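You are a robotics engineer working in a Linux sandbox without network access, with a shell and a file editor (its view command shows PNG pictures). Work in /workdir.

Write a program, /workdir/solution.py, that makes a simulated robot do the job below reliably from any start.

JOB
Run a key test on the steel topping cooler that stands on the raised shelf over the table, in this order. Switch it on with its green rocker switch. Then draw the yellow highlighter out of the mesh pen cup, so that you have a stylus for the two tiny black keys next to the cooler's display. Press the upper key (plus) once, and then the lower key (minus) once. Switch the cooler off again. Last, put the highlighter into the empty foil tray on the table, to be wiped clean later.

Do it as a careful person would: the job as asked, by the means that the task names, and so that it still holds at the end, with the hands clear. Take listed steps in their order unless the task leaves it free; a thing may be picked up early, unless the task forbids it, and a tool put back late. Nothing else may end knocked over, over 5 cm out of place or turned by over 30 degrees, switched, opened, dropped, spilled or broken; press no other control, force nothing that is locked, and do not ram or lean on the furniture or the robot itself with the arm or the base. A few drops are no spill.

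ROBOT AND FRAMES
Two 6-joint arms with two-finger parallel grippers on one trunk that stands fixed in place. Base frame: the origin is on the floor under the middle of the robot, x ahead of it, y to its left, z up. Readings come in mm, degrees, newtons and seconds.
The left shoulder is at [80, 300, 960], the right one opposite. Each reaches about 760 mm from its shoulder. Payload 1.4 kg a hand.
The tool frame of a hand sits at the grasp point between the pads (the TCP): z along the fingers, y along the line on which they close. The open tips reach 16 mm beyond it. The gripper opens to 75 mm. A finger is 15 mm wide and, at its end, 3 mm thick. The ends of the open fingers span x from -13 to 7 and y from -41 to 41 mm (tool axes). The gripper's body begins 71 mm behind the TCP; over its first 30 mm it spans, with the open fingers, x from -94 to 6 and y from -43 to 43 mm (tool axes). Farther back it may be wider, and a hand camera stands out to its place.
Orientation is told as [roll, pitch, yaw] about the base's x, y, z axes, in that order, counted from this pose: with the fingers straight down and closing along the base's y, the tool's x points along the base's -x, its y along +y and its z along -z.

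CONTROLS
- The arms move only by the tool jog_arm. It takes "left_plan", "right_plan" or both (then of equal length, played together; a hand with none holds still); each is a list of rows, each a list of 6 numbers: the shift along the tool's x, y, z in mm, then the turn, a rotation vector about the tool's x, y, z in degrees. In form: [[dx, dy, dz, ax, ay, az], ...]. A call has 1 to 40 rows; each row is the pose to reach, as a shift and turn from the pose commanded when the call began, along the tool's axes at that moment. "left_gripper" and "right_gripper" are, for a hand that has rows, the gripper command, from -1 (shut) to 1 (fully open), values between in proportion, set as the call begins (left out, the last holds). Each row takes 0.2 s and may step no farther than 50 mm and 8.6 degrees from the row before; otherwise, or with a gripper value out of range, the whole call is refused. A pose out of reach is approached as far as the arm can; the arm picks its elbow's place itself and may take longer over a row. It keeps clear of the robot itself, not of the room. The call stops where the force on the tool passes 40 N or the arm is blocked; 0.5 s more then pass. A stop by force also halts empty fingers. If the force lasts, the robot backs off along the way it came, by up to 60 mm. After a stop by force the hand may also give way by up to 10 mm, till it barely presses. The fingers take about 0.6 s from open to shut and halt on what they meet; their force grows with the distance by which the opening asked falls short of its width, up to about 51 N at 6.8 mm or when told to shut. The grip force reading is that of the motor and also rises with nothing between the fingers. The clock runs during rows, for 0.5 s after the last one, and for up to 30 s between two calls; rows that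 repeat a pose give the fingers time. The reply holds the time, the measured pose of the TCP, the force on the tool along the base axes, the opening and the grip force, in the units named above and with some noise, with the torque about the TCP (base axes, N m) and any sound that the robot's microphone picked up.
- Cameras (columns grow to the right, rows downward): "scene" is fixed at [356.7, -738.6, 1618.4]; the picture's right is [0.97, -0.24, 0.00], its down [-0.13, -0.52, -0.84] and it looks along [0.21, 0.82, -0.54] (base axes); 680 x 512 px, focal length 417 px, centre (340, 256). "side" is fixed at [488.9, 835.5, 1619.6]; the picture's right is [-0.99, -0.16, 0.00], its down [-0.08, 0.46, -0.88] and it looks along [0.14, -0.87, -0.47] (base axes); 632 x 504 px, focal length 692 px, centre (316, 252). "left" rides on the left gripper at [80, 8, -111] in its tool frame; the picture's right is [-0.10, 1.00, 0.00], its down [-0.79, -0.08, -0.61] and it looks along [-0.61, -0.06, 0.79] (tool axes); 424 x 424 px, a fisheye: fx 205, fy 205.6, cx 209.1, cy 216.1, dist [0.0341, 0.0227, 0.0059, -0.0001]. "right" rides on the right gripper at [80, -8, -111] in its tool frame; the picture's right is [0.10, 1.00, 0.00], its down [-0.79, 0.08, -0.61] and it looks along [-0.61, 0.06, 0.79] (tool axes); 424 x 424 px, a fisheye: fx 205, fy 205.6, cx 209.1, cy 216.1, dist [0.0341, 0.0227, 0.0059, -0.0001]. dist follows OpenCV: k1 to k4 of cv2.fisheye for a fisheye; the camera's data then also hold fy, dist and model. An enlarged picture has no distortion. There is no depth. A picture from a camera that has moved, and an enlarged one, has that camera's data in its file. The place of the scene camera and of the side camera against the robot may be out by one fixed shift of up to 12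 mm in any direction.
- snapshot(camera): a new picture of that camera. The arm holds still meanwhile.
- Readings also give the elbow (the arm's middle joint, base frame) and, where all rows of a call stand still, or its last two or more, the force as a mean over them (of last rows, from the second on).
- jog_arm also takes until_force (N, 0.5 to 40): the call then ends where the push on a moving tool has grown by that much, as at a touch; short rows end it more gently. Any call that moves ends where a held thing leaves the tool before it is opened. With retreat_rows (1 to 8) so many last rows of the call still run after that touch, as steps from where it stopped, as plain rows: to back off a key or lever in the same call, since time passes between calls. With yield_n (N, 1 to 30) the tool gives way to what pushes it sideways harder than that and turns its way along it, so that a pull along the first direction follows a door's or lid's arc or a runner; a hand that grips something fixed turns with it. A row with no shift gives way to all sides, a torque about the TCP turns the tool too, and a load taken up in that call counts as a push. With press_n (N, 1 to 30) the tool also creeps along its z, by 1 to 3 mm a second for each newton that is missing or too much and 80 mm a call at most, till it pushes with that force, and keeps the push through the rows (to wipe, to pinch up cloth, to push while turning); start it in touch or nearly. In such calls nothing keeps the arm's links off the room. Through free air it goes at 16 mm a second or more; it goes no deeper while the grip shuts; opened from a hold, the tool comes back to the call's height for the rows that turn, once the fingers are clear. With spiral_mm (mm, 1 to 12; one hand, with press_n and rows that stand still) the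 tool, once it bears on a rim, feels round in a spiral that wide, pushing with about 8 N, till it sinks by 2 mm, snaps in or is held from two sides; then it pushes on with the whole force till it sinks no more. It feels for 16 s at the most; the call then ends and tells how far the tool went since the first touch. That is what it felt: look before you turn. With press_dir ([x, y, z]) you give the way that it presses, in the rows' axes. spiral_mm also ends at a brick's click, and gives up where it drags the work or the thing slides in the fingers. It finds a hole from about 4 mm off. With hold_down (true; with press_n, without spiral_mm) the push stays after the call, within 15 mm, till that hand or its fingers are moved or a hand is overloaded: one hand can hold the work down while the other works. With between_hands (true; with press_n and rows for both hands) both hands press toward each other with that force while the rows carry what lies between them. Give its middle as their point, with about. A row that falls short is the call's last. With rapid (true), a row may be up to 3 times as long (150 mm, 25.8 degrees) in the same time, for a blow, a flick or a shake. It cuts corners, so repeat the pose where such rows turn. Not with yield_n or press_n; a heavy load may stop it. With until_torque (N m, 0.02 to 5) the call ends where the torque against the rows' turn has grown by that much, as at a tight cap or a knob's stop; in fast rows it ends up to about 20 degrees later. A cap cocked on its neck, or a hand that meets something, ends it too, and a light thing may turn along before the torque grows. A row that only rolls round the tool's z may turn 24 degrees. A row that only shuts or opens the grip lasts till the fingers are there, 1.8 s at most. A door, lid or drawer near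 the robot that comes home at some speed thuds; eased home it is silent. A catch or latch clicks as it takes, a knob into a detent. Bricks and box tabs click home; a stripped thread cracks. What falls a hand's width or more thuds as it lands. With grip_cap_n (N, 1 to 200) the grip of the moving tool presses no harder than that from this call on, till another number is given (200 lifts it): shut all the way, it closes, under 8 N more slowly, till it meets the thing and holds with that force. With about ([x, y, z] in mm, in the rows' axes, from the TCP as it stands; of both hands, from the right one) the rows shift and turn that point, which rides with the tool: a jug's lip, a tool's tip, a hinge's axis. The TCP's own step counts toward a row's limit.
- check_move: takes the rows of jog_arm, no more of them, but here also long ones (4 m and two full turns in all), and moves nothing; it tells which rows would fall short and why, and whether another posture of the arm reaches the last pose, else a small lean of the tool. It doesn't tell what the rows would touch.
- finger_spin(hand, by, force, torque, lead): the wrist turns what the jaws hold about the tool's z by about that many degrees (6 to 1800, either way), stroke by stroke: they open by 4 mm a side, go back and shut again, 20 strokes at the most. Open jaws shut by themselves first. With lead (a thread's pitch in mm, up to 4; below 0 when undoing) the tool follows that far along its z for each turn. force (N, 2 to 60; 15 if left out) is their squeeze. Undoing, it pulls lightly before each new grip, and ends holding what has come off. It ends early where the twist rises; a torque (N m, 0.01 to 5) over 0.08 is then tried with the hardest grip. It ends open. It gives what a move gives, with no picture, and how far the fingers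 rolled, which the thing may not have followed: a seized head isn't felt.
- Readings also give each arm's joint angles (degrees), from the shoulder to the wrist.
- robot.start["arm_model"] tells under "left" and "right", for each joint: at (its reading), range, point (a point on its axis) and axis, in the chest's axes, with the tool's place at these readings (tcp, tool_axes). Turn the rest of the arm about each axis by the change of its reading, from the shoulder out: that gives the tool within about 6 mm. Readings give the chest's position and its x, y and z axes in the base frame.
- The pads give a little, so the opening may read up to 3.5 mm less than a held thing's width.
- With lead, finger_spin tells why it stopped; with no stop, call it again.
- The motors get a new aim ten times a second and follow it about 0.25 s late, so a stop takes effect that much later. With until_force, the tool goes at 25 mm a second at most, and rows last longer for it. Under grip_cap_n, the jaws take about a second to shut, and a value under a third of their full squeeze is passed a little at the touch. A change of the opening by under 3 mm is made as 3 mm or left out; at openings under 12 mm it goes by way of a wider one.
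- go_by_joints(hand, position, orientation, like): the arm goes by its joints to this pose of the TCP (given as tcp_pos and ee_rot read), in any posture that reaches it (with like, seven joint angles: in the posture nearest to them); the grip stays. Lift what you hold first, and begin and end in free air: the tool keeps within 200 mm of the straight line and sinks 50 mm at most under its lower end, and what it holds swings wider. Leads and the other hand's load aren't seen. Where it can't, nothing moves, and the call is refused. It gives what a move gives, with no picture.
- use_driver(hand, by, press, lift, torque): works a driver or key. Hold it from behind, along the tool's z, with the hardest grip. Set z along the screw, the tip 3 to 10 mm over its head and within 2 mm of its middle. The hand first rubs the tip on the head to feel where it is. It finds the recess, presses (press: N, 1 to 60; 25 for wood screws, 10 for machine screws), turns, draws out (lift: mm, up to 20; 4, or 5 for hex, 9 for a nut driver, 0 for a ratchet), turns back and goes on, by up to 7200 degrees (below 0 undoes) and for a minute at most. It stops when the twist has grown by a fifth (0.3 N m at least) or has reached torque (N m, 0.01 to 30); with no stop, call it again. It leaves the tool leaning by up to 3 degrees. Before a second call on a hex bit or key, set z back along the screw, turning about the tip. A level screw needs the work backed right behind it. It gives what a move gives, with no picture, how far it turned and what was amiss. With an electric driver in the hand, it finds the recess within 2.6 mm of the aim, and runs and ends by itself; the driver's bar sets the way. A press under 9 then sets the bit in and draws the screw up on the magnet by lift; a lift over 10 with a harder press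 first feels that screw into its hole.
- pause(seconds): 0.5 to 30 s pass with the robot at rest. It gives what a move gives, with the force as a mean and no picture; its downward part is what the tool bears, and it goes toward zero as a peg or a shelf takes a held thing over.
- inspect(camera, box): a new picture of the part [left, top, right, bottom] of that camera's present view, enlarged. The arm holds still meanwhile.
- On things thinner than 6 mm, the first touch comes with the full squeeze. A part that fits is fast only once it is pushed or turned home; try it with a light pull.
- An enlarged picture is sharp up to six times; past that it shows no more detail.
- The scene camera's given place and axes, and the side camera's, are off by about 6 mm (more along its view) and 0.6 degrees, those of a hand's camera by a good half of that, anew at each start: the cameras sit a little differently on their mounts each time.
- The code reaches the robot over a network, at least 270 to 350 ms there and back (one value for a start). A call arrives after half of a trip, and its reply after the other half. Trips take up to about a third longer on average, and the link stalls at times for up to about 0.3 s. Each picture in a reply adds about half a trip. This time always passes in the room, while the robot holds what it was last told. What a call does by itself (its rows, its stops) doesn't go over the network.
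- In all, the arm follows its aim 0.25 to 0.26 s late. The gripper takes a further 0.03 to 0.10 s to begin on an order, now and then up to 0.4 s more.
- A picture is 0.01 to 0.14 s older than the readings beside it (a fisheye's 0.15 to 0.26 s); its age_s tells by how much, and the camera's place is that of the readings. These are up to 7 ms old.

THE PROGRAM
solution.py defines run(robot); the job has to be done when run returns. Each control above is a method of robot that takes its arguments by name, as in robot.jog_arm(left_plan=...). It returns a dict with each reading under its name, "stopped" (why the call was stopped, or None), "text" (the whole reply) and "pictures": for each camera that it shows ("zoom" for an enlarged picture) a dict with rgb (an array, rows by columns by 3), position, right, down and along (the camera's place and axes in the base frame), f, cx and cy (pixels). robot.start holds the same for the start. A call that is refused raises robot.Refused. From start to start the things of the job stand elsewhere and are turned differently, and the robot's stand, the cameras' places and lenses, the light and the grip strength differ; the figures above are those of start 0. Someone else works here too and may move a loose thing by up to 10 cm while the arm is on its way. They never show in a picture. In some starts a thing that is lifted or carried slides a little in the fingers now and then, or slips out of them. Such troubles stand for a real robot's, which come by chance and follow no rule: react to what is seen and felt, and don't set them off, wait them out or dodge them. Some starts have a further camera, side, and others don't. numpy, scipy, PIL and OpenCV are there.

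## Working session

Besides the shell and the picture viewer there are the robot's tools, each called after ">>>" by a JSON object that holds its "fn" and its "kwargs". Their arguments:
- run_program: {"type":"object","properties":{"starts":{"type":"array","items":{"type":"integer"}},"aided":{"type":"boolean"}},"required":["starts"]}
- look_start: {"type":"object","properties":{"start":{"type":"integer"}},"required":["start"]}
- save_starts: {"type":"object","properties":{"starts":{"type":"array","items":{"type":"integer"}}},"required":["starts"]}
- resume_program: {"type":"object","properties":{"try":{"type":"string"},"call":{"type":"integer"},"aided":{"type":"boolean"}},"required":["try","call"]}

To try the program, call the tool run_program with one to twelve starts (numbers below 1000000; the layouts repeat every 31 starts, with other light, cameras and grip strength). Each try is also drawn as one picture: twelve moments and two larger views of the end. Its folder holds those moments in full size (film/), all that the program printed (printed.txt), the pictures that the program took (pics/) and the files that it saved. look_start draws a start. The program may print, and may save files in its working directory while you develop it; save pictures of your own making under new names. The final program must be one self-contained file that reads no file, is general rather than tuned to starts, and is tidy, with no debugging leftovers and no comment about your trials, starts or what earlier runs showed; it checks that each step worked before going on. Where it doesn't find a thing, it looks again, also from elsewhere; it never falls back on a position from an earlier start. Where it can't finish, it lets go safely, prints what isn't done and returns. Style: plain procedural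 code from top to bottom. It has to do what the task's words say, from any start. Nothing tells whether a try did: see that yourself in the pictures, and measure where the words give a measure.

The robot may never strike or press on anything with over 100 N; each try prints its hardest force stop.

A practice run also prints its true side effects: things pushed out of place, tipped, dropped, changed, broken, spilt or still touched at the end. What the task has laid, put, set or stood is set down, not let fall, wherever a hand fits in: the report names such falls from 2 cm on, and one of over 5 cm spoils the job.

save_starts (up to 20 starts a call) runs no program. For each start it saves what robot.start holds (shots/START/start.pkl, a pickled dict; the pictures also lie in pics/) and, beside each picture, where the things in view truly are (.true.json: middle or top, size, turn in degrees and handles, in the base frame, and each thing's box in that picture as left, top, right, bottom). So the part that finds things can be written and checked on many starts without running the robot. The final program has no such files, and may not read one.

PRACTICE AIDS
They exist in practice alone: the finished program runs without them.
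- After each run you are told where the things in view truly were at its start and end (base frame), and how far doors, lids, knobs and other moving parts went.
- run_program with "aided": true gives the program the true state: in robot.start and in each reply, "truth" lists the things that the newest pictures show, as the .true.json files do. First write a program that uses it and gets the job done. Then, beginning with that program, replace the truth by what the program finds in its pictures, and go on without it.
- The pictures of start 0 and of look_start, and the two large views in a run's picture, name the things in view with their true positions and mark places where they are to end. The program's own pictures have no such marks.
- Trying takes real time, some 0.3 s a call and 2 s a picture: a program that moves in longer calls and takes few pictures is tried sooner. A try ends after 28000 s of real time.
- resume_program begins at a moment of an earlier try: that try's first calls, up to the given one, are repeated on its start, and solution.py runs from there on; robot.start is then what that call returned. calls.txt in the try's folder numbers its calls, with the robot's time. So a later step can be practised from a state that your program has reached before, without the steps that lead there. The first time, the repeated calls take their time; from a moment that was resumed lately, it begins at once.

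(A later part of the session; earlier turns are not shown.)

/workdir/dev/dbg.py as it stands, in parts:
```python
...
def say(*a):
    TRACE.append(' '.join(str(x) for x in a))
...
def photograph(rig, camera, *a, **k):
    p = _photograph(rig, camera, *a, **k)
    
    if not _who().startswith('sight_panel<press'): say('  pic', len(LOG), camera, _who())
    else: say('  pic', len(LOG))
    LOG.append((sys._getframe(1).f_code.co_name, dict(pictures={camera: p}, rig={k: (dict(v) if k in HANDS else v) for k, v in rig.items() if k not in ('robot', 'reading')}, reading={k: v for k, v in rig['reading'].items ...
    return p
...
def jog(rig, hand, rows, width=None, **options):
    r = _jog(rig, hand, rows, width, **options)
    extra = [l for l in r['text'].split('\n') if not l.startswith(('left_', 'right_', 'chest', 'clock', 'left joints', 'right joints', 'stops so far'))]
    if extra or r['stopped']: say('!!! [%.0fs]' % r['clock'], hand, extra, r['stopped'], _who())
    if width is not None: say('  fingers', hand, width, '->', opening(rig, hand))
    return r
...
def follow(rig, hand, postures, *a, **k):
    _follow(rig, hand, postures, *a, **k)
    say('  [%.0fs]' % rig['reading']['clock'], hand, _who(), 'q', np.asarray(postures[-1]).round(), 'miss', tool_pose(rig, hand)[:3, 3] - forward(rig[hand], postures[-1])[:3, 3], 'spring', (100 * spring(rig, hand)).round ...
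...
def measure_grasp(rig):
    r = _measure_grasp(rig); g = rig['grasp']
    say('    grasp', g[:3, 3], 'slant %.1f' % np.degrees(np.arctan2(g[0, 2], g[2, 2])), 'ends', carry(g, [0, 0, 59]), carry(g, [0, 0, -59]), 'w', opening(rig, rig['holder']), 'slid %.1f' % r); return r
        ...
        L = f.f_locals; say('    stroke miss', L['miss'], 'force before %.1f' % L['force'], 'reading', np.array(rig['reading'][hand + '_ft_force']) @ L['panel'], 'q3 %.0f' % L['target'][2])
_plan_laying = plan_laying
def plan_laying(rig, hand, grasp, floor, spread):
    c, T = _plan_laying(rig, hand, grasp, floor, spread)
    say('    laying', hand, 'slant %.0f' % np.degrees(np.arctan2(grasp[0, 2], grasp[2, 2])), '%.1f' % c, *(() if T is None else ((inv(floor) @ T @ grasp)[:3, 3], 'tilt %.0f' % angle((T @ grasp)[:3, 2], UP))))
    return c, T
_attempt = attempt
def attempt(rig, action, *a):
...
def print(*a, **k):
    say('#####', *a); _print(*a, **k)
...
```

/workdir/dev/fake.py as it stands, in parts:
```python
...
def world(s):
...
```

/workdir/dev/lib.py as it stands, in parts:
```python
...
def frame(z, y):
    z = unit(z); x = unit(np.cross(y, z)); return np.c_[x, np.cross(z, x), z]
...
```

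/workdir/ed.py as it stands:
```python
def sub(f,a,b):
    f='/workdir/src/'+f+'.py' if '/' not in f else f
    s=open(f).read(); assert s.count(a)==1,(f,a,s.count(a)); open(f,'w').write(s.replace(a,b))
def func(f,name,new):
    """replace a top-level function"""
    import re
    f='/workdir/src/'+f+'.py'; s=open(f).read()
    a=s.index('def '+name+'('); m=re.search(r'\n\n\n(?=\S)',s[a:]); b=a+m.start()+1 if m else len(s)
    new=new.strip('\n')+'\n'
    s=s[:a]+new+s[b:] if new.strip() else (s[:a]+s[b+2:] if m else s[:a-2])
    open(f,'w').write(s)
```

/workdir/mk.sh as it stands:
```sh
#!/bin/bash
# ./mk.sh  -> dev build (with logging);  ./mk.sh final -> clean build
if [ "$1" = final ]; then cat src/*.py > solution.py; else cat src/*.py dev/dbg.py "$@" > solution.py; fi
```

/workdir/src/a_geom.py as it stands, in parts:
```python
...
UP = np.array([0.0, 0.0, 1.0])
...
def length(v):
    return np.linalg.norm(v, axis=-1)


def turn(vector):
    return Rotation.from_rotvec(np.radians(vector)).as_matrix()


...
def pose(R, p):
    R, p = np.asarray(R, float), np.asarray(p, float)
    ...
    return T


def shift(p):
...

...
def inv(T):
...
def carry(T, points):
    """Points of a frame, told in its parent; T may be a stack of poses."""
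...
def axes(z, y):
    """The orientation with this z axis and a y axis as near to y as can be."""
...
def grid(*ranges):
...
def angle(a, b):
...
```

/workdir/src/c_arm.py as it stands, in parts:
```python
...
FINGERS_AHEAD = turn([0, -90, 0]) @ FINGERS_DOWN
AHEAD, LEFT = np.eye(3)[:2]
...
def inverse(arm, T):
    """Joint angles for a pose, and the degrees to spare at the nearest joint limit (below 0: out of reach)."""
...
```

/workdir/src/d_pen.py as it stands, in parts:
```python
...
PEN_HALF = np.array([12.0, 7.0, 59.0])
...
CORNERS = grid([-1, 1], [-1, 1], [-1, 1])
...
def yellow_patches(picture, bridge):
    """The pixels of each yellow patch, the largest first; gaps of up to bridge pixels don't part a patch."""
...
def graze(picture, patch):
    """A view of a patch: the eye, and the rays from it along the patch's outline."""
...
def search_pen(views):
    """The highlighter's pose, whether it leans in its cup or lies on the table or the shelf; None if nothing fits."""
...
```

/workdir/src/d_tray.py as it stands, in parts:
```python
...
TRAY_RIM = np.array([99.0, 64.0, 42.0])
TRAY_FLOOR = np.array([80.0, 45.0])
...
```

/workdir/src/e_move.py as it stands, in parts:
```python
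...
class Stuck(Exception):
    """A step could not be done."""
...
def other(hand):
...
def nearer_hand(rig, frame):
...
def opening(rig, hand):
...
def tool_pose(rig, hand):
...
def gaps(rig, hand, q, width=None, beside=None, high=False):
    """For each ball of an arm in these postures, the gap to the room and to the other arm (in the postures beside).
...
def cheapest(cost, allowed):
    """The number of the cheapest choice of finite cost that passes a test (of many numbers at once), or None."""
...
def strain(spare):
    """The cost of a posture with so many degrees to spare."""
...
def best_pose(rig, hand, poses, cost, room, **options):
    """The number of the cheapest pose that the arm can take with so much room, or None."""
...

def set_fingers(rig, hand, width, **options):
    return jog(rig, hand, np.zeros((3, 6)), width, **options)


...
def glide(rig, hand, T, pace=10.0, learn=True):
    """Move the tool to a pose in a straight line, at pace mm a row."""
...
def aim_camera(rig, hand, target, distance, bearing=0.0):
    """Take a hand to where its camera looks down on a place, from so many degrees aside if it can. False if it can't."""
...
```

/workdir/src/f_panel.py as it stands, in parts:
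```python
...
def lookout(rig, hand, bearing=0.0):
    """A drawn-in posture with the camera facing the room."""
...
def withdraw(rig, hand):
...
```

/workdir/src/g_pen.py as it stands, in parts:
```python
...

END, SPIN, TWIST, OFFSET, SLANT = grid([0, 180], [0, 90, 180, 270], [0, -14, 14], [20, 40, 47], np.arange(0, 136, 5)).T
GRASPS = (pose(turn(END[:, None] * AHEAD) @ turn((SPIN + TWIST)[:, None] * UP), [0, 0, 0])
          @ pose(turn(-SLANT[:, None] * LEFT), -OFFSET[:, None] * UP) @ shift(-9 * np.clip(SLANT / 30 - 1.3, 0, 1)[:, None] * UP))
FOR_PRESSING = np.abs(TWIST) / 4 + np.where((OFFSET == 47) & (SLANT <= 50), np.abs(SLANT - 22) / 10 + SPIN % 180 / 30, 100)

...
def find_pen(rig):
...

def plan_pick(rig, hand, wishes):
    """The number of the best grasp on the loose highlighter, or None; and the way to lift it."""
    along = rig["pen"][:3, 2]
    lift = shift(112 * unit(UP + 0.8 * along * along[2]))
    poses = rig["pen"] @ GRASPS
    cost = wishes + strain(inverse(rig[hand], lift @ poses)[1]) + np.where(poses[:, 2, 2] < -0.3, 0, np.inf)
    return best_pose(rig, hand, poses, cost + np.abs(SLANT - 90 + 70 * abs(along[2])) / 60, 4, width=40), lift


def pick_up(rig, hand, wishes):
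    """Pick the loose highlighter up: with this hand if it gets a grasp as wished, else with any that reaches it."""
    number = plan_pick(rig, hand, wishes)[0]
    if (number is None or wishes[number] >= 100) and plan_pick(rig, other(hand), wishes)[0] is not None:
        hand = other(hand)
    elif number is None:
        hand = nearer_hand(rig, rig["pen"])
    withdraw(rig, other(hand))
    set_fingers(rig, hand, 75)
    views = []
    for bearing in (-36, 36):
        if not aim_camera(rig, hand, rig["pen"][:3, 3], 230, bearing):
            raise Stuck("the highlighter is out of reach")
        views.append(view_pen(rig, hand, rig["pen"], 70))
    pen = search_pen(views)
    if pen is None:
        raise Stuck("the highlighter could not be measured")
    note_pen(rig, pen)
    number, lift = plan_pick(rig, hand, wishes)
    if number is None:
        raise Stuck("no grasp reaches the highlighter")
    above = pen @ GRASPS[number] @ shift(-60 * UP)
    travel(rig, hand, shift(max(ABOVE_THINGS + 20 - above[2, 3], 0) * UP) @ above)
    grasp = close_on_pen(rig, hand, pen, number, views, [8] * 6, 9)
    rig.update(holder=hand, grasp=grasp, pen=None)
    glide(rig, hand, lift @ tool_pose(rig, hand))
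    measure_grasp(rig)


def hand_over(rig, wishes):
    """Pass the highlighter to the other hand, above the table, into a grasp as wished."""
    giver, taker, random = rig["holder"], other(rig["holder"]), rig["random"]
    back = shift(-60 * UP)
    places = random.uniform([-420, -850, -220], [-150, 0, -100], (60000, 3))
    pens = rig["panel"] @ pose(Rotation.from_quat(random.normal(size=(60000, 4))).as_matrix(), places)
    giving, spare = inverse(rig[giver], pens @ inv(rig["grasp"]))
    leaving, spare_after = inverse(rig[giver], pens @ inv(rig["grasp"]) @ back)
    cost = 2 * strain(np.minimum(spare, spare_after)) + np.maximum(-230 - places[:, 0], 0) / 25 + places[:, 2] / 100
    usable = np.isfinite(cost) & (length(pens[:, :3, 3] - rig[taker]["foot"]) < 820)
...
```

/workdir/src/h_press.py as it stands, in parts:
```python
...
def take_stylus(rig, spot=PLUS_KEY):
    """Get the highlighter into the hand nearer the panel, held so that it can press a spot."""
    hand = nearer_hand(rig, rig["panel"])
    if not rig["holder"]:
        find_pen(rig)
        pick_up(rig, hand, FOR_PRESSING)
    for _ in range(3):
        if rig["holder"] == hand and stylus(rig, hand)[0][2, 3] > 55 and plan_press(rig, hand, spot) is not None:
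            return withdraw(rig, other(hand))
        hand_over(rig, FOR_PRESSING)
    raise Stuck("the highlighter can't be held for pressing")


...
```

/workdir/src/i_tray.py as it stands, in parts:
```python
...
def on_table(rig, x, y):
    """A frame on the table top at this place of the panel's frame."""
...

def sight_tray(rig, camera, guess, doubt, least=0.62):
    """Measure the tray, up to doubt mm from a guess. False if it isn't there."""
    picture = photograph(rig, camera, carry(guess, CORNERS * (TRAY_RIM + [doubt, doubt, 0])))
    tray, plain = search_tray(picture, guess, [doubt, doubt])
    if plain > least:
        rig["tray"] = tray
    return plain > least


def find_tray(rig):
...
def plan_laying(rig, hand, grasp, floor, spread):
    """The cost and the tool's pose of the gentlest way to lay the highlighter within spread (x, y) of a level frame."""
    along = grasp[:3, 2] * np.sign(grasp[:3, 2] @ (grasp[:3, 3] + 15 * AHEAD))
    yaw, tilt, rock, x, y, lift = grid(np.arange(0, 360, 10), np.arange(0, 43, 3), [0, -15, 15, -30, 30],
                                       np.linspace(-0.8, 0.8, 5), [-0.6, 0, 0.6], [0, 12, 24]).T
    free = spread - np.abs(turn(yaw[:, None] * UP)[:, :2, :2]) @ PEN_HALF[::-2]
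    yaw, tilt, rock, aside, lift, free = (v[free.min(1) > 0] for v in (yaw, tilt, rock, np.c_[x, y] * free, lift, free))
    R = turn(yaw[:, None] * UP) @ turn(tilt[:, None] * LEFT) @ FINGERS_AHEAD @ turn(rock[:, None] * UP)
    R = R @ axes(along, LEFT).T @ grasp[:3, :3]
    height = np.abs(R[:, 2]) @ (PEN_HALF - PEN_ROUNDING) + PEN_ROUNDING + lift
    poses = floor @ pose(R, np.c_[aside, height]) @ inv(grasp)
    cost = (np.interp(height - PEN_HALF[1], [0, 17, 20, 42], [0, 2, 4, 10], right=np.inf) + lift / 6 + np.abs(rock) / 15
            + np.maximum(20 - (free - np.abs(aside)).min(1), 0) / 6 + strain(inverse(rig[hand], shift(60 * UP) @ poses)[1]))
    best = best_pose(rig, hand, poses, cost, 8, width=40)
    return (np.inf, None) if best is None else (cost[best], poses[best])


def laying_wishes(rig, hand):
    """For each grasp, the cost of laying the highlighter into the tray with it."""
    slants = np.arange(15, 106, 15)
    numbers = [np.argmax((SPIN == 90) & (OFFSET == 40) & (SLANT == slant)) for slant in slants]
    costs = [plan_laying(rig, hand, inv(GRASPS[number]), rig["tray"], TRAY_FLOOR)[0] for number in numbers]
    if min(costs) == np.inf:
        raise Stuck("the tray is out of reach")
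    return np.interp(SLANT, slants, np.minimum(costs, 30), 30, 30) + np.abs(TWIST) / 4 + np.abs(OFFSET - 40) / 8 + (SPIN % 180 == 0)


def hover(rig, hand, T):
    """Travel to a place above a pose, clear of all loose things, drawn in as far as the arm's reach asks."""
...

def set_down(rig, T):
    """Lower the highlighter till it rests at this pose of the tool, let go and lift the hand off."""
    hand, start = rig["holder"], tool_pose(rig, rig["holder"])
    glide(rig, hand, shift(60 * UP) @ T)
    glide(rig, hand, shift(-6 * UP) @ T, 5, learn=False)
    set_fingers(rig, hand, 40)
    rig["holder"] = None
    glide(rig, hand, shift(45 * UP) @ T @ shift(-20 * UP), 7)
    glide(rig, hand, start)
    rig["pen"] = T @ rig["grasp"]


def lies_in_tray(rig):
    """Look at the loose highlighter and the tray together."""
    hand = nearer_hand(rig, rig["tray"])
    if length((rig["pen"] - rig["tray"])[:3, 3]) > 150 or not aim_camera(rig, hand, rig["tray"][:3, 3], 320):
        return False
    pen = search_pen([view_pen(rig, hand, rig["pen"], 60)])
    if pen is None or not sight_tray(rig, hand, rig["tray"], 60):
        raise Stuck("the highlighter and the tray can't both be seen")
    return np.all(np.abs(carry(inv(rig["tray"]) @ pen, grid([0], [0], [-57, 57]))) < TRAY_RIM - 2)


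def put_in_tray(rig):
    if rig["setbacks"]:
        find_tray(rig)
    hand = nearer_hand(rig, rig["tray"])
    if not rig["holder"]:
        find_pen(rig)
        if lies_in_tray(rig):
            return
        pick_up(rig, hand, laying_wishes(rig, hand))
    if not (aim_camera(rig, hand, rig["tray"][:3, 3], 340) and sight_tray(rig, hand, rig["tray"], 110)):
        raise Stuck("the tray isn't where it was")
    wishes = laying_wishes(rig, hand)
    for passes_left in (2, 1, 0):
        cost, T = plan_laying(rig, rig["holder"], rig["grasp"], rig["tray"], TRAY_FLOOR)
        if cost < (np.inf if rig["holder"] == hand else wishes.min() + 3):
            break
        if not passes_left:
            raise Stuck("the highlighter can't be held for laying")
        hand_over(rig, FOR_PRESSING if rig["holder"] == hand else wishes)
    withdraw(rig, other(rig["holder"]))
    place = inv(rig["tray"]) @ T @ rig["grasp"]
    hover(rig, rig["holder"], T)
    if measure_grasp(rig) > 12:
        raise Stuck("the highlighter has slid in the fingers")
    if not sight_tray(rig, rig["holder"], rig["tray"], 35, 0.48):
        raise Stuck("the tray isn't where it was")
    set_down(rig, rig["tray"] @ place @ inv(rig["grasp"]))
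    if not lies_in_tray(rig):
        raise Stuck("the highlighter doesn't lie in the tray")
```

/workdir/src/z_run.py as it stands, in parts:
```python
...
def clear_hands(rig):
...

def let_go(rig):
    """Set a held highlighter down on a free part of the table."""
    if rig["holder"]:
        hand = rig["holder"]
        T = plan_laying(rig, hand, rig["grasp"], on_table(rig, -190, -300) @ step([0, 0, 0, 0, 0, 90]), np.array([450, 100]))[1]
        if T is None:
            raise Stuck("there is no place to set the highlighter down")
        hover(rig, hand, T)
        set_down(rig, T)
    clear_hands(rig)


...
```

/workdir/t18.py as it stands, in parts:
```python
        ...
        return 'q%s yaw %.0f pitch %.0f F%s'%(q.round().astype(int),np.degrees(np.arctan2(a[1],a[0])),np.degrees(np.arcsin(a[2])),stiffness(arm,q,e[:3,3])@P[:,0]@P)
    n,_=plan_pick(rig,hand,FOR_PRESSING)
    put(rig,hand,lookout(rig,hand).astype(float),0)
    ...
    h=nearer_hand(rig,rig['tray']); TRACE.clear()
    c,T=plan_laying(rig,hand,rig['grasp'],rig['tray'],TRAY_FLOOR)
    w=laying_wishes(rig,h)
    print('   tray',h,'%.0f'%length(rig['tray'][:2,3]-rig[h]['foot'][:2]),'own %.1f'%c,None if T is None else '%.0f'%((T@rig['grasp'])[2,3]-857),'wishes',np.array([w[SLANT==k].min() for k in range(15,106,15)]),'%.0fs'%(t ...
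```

```bash
cd /workdir && python3 - <<'E'
from ed import *
sub('g_pen','[20, 40, 47], np.arange(0, 136, 5))','[20, 40, 47], np.arange(-100, 121, 5))')
sub('g_pen','np.clip(SLANT / 30 - 1.3, 0, 1)','np.clip(abs(SLANT) / 30 - 1.3, 0, 1)')
sub('g_pen','(OFFSET == 47) & (SLANT <= 50)','(OFFSET == 47) & (abs(SLANT - 25) <= 25)')
sub('g_pen','np.abs(SLANT - 90 + 70','np.abs(np.abs(SLANT) - 90 + 70')
sub('i_tray','best = best_pose(rig, hand, poses, cost, 8, width=40)','best = best_pose(dict(rig, holder=hand, grasp=grasp), hand, poses, cost, 6, width=40)')
sub('i_tray','slants = np.arange(15, 106, 15)','slants = np.array([-90, -75, -60, -45, -30, 30, 45, 60, 75, 90])')
E
./mk.sh; sed -i 's/range(15,106,15)/(-90, -75, -60, -45, -30, 30, 45, 60, 75, 90)/' t18.py; python3 -c "
from dev.fake import *
print(world(0)['left']['limits'].T, world(0)['left']['links'], world(0)['left']['tcp'], world(0)['left']['foot'])"
python3 t18.py $(seq 0 15) > /tmp/a.txt & python3 t18.py $(seq 16 30) > /tmp/b.txt; wait; cat /tmp/a.txt /tmp/b.txt | awk '/finger/{printf "%s %s ", $1, $2; if ($4=="None") printf "NOFINGER "} /slant/{printf "%s %s %s %s %s", $2,$3,$4,$5, ($6=="None"?"NOPRESS":"")} /tray|NO PICK/{print}'
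```

```text
[[-148.   -88.    13.7  -88.     2.  -118. ]
 [ 173.   118.   175.    88.   178.   118. ]] [ 20.  +40.9j  -0. +264.j  -60. +245.j    0.1 +73.9j] [ 44.   -0.  166.3] [ 60.3 299.8 919.3]
0 left 40.0 47.0 180.0 0.0    tray right 645 own inf None wishes [30.  30.   8.5  1.4  1.7 14.4 30.  30.  30.  30. ] 2s
1 right 25.0 47.0 180.0 0.0    tray right 334 own 14.1 40 wishes [ 1.8  1.7  2.5  3.   4.6 14.8 17.3 30.  30.  30. ] 1s
2 left 50.0 47.0 180.0 0.0    tray right 522 own inf None wishes [ 4.8  2.8  3.2  3.2  3.3 14.4 30.  30.  30.  30. ] 1s
3 left 30.0 47.0 180.0 0.0    tray right 582 own 8.2 31 wishes [17.2  4.6  1.   1.   1.5  7.7 10.  30.  30.  30. ] 1s
4 left 25.0 47.0 180.0 0.0    tray left 639 own 10.3 40 wishes [18.9 12.5  6.6  5.2  2.7 30.  30.  30.  30.  30. ] 2s
5 left 40.0 47.0 180.0 0.0    tray right 537 own inf None wishes [ 6.4  2.6  1.8  1.4  1.9 12.9 30.  30.  30.  30. ] 2s
6 left 30.0 47.0 180.0 0.0    tray right 609 own 10.1 40 wishes [16.8  8.3  3.2  1.3  1.7 10.4 30.  30.  30.  30. ] 2s
7 left 25.0 47.0 180.0 0.0    tray left 619 own 10.4 40 wishes [16.5  8.3  5.7  5.1  2.6 12.5 30.  30.  30.  30. ] 2s
8 left 50.0 47.0 180.0 0.0    tray right 559 own inf None wishes [11.5  2.8  1.4  1.2  1.8 13.1 30.  30.  30.  30. ] 2s
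9 left NOFINGER 40.0 47.0 180.0 0.0    tray right 500 own inf None wishes [ 5.   1.9  1.   1.1  1.8  9.9 13.7 30.  30.  30. ] 1s
10 left 40.0 47.0 180.0 0.0    tray right 536 own 9.3 36 wishes [10.4  2.6  0.9  1.   1.6  8.2 10.2 30.  30.  30. ] 1s
11 left NOFINGER 45.0 47.0 180.0 0.0    tray right 495 own 11.7 38 wishes [ 4.9  1.8  1.   1.1  1.8  8.2 13.8 30.  30.  30. ] 1s
12 left 40.0 47.0 180.0 0.0    tray right 544 own inf None wishes [ 9.6  2.6  1.4  1.2  1.8 11.8 30.  30.  30.  30. ] 1s
13 left NOFINGER 40.0 47.0 180.0 0.0    tray right 453 own 11.3 36 wishes [ 3.6  2.4  2.8  2.7  3.2 11.5 14.5 30.  30.  30. ] 1s
14 left 25.0 47.0 180.0 0.0    tray left 651 own 10.3 40 wishes [19.7 30.  10.   5.5  5.5 30.  30.  30.  30.  30. ] 2s
15 left 45.0 47.0 180.0 0.0    tray right 541 own 15.2 40 wishes [12.3  2.7  0.9  0.9  1.6  9.9 30.  30.  30.  30. ] 2s
16 left 25.0 47.0 180.0 0.0    tray right 480 own 12.2 40 wishes [ 4.   2.3  1.5  1.5  2.  11.7 14.3 30.  30.  30. ] 1s
17 left 35.0 47.0 180.0 0.0    tray right 599 own inf None wishes [30.   9.4  1.3  1.   1.6 30.  30.  30.  30.  30. ] 2s
18 left 40.0 47.0 180.0 0.0    tray right 543 own 9.3 36 wishes [ 9.6  2.6  1.3  1.2  1.8  8.  10.2 30.  30.  30. ] 1s
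19 left 45.0 47.0 180.0 0.0    tray right 518 own inf None wishes [ 7.2  2.   0.9  1.   1.7 10.5 13.9 30.  30.  30. ] 1s
20 left 50.0 47.0 180.0 0.0    tray right 524 own inf None wishes [ 4.4  3.8  3.9  5.5  5.6 30.  30.  30.  30.  30. ] 2s
21 right 25.0 47.0 180.0 0.0    tray right 457 own 10.5 40 wishes [ 5.5  1.3  0.7  1.   1.8 30.  30.  30.  30.  30. ] 2s
22 left 25.0 47.0 180.0 0.0    tray left 608 own 11.6 38 wishes [18.9  9.1  6.2  4.4  4.8 30.  30.  30.  30.  30. ] 2s
23 left 45.0 47.0 180.0 0.0    tray right 592 own inf None wishes [ 9.9  6.2  7.6  9.8 10.7 30.  30.  30.  30.  30. ] 2s
24 left 25.0 47.0 180.0 0.0    tray left 515 own 8.2 31 wishes [ 6.   2.4  1.   1.   1.7  8.8 12.8 30.  30.  30. ] 1s
25 right 25.0 47.0 180.0 0.0    tray right 331 own 14.3 40 wishes [ 1.8  1.7  2.6  3.2  4.8 15.6 17.4 30.  30.  30. ] 1s
26 left 35.0 47.0 180.0 0.0    tray right 574 own 9.8 38 wishes [17.3  4.4  1.   1.   1.5  8.2 13.8 30.  30.  30. ] 1s
27 left 25.0 47.0 180.0 0.0    tray left 605 own 10.8 40 wishes [14.5  7.2  5.6  4.2  2.2 30.  30.  30.  30.  30. ] 2s
28 left 40.0 47.0 180.0 0.0 Traceback (most recent call last):
  File "/workdir/t18.py", line 18, in <module>
    w=laying_wishes(rig,h)
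  File "/workdir/solution.py", line 1233, in laying_wishes
    raise Stuck("the tray is out of reach")
solution.Stuck: the tray is out of reach
```

```bash
cd /workdir
python3 - <<'E'
from ed import *
func('i_tray','laying_wishes','')
func('i_tray','plan_laying','''
def plan_laying(rig, floor, spread):
    """The cost and the tool's poses of the gentlest way to lay the highlighter within spread (x, y) of a level frame.

    Its free end is set on the floor; then it swivels between the pads while the hand lowers the other end.
    """
    hand, grasp = rig["holder"], rig["grasp"]
    along = grasp[:3, 2] * np.sign(grasp[:3, 2] @ grasp[:3, 3])
    end = pose(axes(along, LEFT), grasp[:3, 3] + (PEN_HALF[2] - 8) * along)
    yaw, x, y = grid(np.arange(0, 360, 10), np.linspace(-0.8, 0.8, 5), [-0.6, 0, 0.6]).T
    heading = turn(yaw[:, None] * UP)
    free = spread - np.abs(heading[:, :2, :2]) @ PEN_HALF[::-2]
    margin = (free * (1 - np.abs(np.c_[x, y]))).min(1)
    rests = floor @ pose(heading, np.c_[np.c_[x, y] * free, 0 * x]) @ shift([PEN_HALF[2] - 8, 0, 10])
    rest, tilt, rock, swivel = grid(np.flatnonzero(margin > 0), np.arange(0, 41, 5), [0, -18, 18, -36, 36], np.arange(0, 91, 15)).T
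    rest = rest.astype(int)

    def tool(to_go, chosen=slice(None)):
        R = turn((tilt + 0.7 * to_go * swivel)[chosen, None] * LEFT) @ FINGERS_AHEAD @ turn(rock[chosen, None] * UP)
        return rests[rest[chosen]] @ pose(R, 0 * UP) @ inv(end) @ pose(turn((1 - to_go) * swivel[chosen, None] * LEFT), 0 * UP)

    q, spare = zip(*(inverse(rig[hand], poses) for poses in (tool(0), tool(0.5), shift(60 * UP) @ tool(1))))
    cost = (np.interp(tilt, [0, 15, 20, 40], [0, 1.5, 4, 10]) + np.abs(rock) / 15 + swivel / 40
            + np.maximum(20 - margin[rest], 0) / 6 + strain(np.min(spare, 0)))
    best = cheapest(cost, lambda part: np.all([gaps(rig, hand, one[part], opening(rig, hand) + 14).min(-1) > 5 for one in q], 0))
    return (np.inf, None) if best is None else (cost[best], np.array([tool(to_go, best) for to_go in np.linspace(1, 0, 9)]))
''')
func('i_tray','set_down','''
def set_down(rig, poses):
    """Lower the highlighter through these poses of the tool in a light grip, let go and lift the hand off."""
    hand, start, width = rig["holder"], tool_pose(rig, rig["holder"]), opening(rig, rig["holder"])
    glide(rig, hand, shift(60 * UP) @ poses[0])
    glide(rig, hand, poses[0], 6, learn=False)
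    set_fingers(rig, hand, 0, grip_cap_n=8)
    follow(rig, hand, inverse(rig[hand], shift(-3 * UP) @ poses)[0], 5, learn=False)
    set_fingers(rig, hand, width + 14)
    rig.update(holder=None, pen=None)
    glide(rig, hand, shift(45 * UP) @ poses[-1] @ shift(-15 * UP), 7)
    glide(rig, hand, start)
''')
sub('e_move','''def set_fingers(rig, hand, width, **options):
    return jog(rig, hand, np.zeros((3, 6)), width, **options)''','''def set_fingers(rig, hand, width, grip_cap_n=200):
    return jog(rig, hand, np.zeros((3, 6)), width, grip_cap_n=grip_cap_n)''')
func('i_tray','lies_in_tray','''
def lies_in_tray(rig):
    """Look whether the highlighter lies within the tray's rim, and below it."""
    hand = nearer_hand(rig, rig["tray"])
    look_at_tray(rig, hand)
    picture = photograph(rig, hand, carry(rig["tray"], CORNERS * TRAY_RIM))
    for patch in yellow_patches(picture, 4)[:2]:
        view = graze(picture, patch)
        pen = search_pen([view]) if view else None
        if pen is not None and np.all(np.abs(carry(inv(rig["tray"]) @ pen, grid([0], [0], [-55, 55]))) < TRAY_RIM - 2):
            return True
    return False
''')
sub('i_tray','''def plan_laying(''','''def look_at_tray(rig, hand):
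    if not (aim_camera(rig, hand, rig["tray"][:3, 3], 320) and any(sight_tray(rig, hand, rig["tray"], doubt) for doubt in (40, 130))):
        raise Stuck("the tray isn't where it was")


def plan_laying(''')
func('i_tray','put_in_tray','''
def put_in_tray(rig):
    if rig["setbacks"]:
        find_tray(rig)
    hand = nearer_hand(rig, rig["tray"])
    if not rig["holder"]:
        if lies_in_tray(rig):
            return
        withdraw(rig, hand)
        find_pen(rig)
        pick_up(rig, hand)
    look_at_tray(rig, hand)
    for passes_left in (2, 1, 0):
        cost, poses = plan_laying(rig, rig["tray"], TRAY_FLOOR)
        if cost < (np.inf if rig["holder"] == hand else 7):
            break
        if not passes_left:
            raise Stuck("the tray is out of reach")
        hand_over(rig)
    withdraw(rig, other(rig["holder"]))
    hover(rig, rig["holder"], poses[0])
    poses = inv(rig["tray"]) @ poses
    if measure_grasp(rig) > 9:
        raise Stuck("the highlighter has slid in the fingers")
    if not sight_tray(rig, rig["holder"], rig["tray"], 35, 0.48):
        raise Stuck("the tray isn't where it was")
    set_down(rig, rig["tray"] @ poses)
    if not lies_in_tray(rig):
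        raise Stuck("the highlighter doesn't lie in the tray")
''')
sub('i_tray','least=0.62','least=0.58')
func('z_run','let_go','''
def let_go(rig):
    """Set a held highlighter down on a free part of the table."""
    if rig["holder"]:
        poses = plan_laying(rig, on_table(rig, -190, -300) @ pose(turn(90 * UP), 0 * UP), np.array([450, 100]))[1]
        if poses is None:
            raise Stuck("there is no place to set the highlighter down")
        hover(rig, rig["holder"], poses[0])
        set_down(rig, poses)
    clear_hands(rig)
''')
s=open('src/g_pen.py').read()
s=s.replace('def plan_pick(rig, hand, wishes)','def plan_pick(rig, hand)').replace('hand, wishes)','hand)').replace('(hand), wishes)','(hand))').replace('def hand_over(rig, wishes)','def hand_over(rig)').replace('wishes','AWKWARD').replace('FOR_PRESSING','AWKWARD')
s=s.replace('SPIN % 180 / 30, 100)','SPIN % 180 / 30, 100 + (SLANT > 0))').replace('gets a grasp as wished','gets it by its end').replace('into a grasp as wished','which takes it by its free end')
open('src/g_pen.py','w').write(s)
s=open('src/h_press.py').read().replace(', FOR_PRESSING)',')'); open('src/h_press.py','w').write(s)
f='/workdir/dev/dbg.py'
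s=open(f).read(); a=s.index("def plan_laying"); b=s.index('_attempt = attempt')
s=s[:a]+'''def plan_laying(rig, floor, spread):
    c, T = _plan_laying(rig, floor, spread)
    say('    laying', rig['holder'], '%.1f' % c, *(() if T is None else ('tcp', (inv(floor) @ T[0])[:3, 3], (inv(floor) @ T[-1])[:3, 3], 'pitch %.0f %.0f' % tuple(angle(T[[0, -1], :3, 2], UP) - 90), 'rock %.0f' % (angle(T[-1, :3, 1], UP) - 90), inverse(rig[rig['holder']], T[-1])[0].round())))
    return c, T
'''+s[b:]
open(f,'w').write(s)
E
./mk.sh; python3 - <<'E'
s=open('t18.py').read()
s=s.replace(',FOR_PRESSING','')
s=s[:s.index("    c,T=plan_laying")]+'''    plan_laying(rig,rig['tray'],TRAY_FLOOR)
    if h!=hand:
        rig.update(holder=h,grasp=inv(GRASPS[AWKWARD.argmin()])); put(rig,h,lookout(rig,h).astype(float),13); plan_laying(rig,rig['tray'],TRAY_FLOOR)
    print('   tray %.0f'%length(rig['tray'][:2,3]-rig[h]['foot'][:2]),TRACE[0].split()[2],TRACE[-1],'%.0fs'%(time.time()-t0))
'''
open('t18.py','w').write(s)
E
cat > t18.sh <<'E'
python3 t18.py $(seq 0 15) > /tmp/a.txt & python3 t18.py $(seq 16 30) > /tmp/b.txt; wait; cat /tmp/a.txt /tmp/b.txt | awk '/finger/{printf "%s %s ", $1, $2; if ($4=="None") printf "NOFINGER "} /slant/{printf "%s %s", $2, ($6=="None"?"NOPRESS":"")} /tray|NO PICK/{print}' | tr -s ' '
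E
bash t18.sh
```

```text
0 left 40.0 tray 645 inf laying right 10.6 tcp [-24.1 0. 73. ] [-24.1 0. 73. ] pitch 20 20 rock 0 [ 15. 40. 92. -21. 83. -2.] 6s
1 right 25.0 tray 334 14.2 laying right 14.2 tcp [28.8 -5.1 66.2] [28.8 -5.1 66.2] pitch 14 14 rock -29 [-91. 24. 112. 57. 14. -75.] 2s
2 left 50.0 tray 522 inf laying right 12.0 tcp [-23.7 4.2 73. ] [-23.7 4.2 73. ] pitch 20 20 rock 0 [-27. 40. 81. 32. 23. -61.] 2s
3 left 30.0 tray 582 9.6 laying right 8.0 tcp [33.4 -5.9 59. ] [33.4 -5.9 59. ] pitch 10 10 rock 0 [ 37. 34. 116. -48. 123. 7.] 5s
4 left 25.0 tray 639 13.1 laying left 13.1 tcp [23.7 4.2 73. ] [23.7 4.2 73. ] pitch 19 19 rock 27 [ -8. 42. 89. -21. 66. 20.] 4s
5 left 40.0 tray 537 inf laying right 11.2 tcp [-23.7 4.2 73. ] [-23.7 4.2 73. ] pitch 20 20 rock 0 [ -8. 30. 104. -10. 37. -28.] 4s
6 left 30.0 tray 609 10.7 laying right 9.1 tcp [-42.3 -19.8 59. ] [-42.3 -19.8 59. ] pitch 10 10 rock 0 [ 32. 37. 109. -43. 132. 9.] 7s
7 left 25.0 tray 619 12.4 laying left 12.4 tcp [23.7 -4.2 73. ] [23.7 -4.2 73. ] pitch 16 16 rock 14 [ 26. 45. 83. -10. 145. 38.] 3s
8 left 50.0 tray 559 inf laying right 10.8 tcp [23.7 -4.2 73. ] [23.7 -4.2 73. ] pitch 20 20 rock 0 [ -6. 29. 108. -21. 52. -17.] 4s
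9 left NOFINGER 40.0 tray 500 18.4 laying right 9.4 tcp [-33.4 5.9 59. ] [-33.4 5.9 59. ] pitch 11 11 rock -16 [ -5. 23. 134. -53. 51. 7.] 4s
10 left 40.0 tray 536 10.3 laying right 8.1 tcp [-33.4 5.9 59. ] [-33.4 5.9 59. ] pitch 10 10 rock 0 [ 21. 29. 124. -49. 135. 10.] 5s
11 left NOFINGER 45.0 tray 495 14.6 laying right 8.2 tcp [33.4 5.9 59. ] [33.4 5.9 59. ] pitch 10 10 rock 0 [ 12. 23. 135. -53. 135. 10.] 4s
12 left 40.0 tray 544 inf laying right 10.9 tcp [-23.7 4.2 73. ] [-23.7 4.2 73. ] pitch 20 20 rock 0 [ -7. 27. 110. -19. 47. -20.] 4s
13 left NOFINGER 40.0 tray 453 12.0 laying right 11.2 tcp [-11. -16.9 59. ] [-11. -16.9 59. ] pitch 10 10 rock 0 [ 17. 22. 133. -42. 154. 21.] 4s
14 left 25.0 tray 651 13.1 laying left 13.1 tcp [23.7 4.2 73. ] [23.7 4.2 73. ] pitch 19 19 rock 27 [ -7. 46. 82. -17. 62. 18.] 3s
15 left 45.0 tray 541 inf laying right 9.5 tcp [-28.8 -5.1 66.2] [-28.8 -5.1 66.2] pitch 15 15 rock 0 [ 6. 22. 128. -45. 98. 2.] 6s
16 left 25.0 tray 480 14.2 laying right 11.5 tcp [23.7 -4.2 73. ] [23.7 -4.2 73. ] pitch 20 20 rock 0 [ -7. 23. 112. -0. 29. -40.] 5s
17 left 35.0 tray 599 inf laying right 10.6 tcp [-24.1 0. 73. ] [-24.1 0. 73. ] pitch 20 20 rock 0 [ 7. 32. 105. -26. 107. 6.] 5s
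18 left 40.0 tray 543 10.7 laying right 8.0 tcp [33.4 5.9 59. ] [33.4 5.9 59. ] pitch 10 10 rock 0 [ 29. 31. 121. -48. 135. 10.] 6s
19 left 45.0 tray 518 inf laying right 9.5 tcp [28.8 5.1 66.2] [28.8 5.1 66.2] pitch 15 15 rock 0 [ 5. 20. 131. -45. 115. 7.] 4s
20 left 50.0 tray 524 inf laying right 13.1 tcp [-22.6 -8.2 73. ] [-22.6 -8.2 73. ] pitch 20 20 rock 0 [ 15. 44. 74. 41. 158. 67.] 2s
21 right 25.0 tray 457 inf laying right inf 6s
22 left 25.0 tray 608 13.1 laying left 13.1 tcp [24.1 0. 73. ] [24.1 0. 73. ] pitch 19 19 rock 27 [ -4. 35. 102. -27. 73. 22.] 6s
23 left 45.0 tray 592 inf laying right 13.7 tcp [-27.5 -10. 66.2] [-27.5 -10. 66.2] pitch 18 18 rock 29 [ 19. 57. 57. 23. 155. 14.] 1s
24 left 25.0 tray 515 8.6 laying left 8.6 tcp [33.9 -0. 59. ] [33.9 -0. 59. ] pitch 5 5 rock 0 [ 21. 31. 130. -62. 140. 6.] 3s
25 right 25.0 tray 331 14.7 laying right 14.7 tcp [-11. 16.9 59. ] [-11. 16.9 59. ] pitch 9 9 rock -31 [-110. 7. 153. -36. 16. -2.] 3s
26 left 35.0 tray 574 11.0 laying right 8.1 tcp [33.4 -5.9 59. ] [33.4 -5.9 59. ] pitch 10 10 rock 0 [ 25. 32. 120. -50. 119. 6.] 5s
27 left 25.0 tray 605 14.5 laying left 14.5 tcp [-24.1 0. 73. ] [-24.1 0. 73. ] pitch 19 19 rock -27 [ -8. 56. 54. 41. 21. -88.] 4s
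28 left 40.0 tray 703 inf laying right inf 1s
29 left 40.0 tray 486 inf laying right 8.1 tcp [-33.9 0. 59. ] [-33.9 0. 59. ] pitch 10 10 rock 0 [-14. 22. 136. -53. 43. -11.] 3s
30 left 25.0 tray 562 14.5 laying left 14.5 tcp [-14.4 -8.2 73. ] [-14.4 -8.2 73. ] pitch 19 19 rock 27 [-11. 32. 106. -24. 54. 14.] 3s
```

```bash
cd /workdir && ls && wc -l src/*.py
```

```text
dev
ed.py
lv.py
mk.sh
mont.py
pics
pv.py
reach.py
runs
shots
solution.py
src
start0
summ.py
t1.py
t10.py
t11.py
t12.py
t13.py
t14.py
t15.py
t16.py
t17.py
t18.py
t18.sh
t2.py
t3.py
t4.py
t5.py
t6.py
t7.py
t8.py
t9.py
v
   81 src/a_geom.py
   97 src/b_cam.py
   60 src/c_arm.py
  127 src/d_fit.py
   90 src/d_pen.py
   35 src/d_tray.py
  324 src/e_move.py
   82 src/f_panel.py
  158 src/g_pen.py
  130 src/h_press.py
  121 src/i_tray.py
   67 src/z_run.py
 1372 total
```

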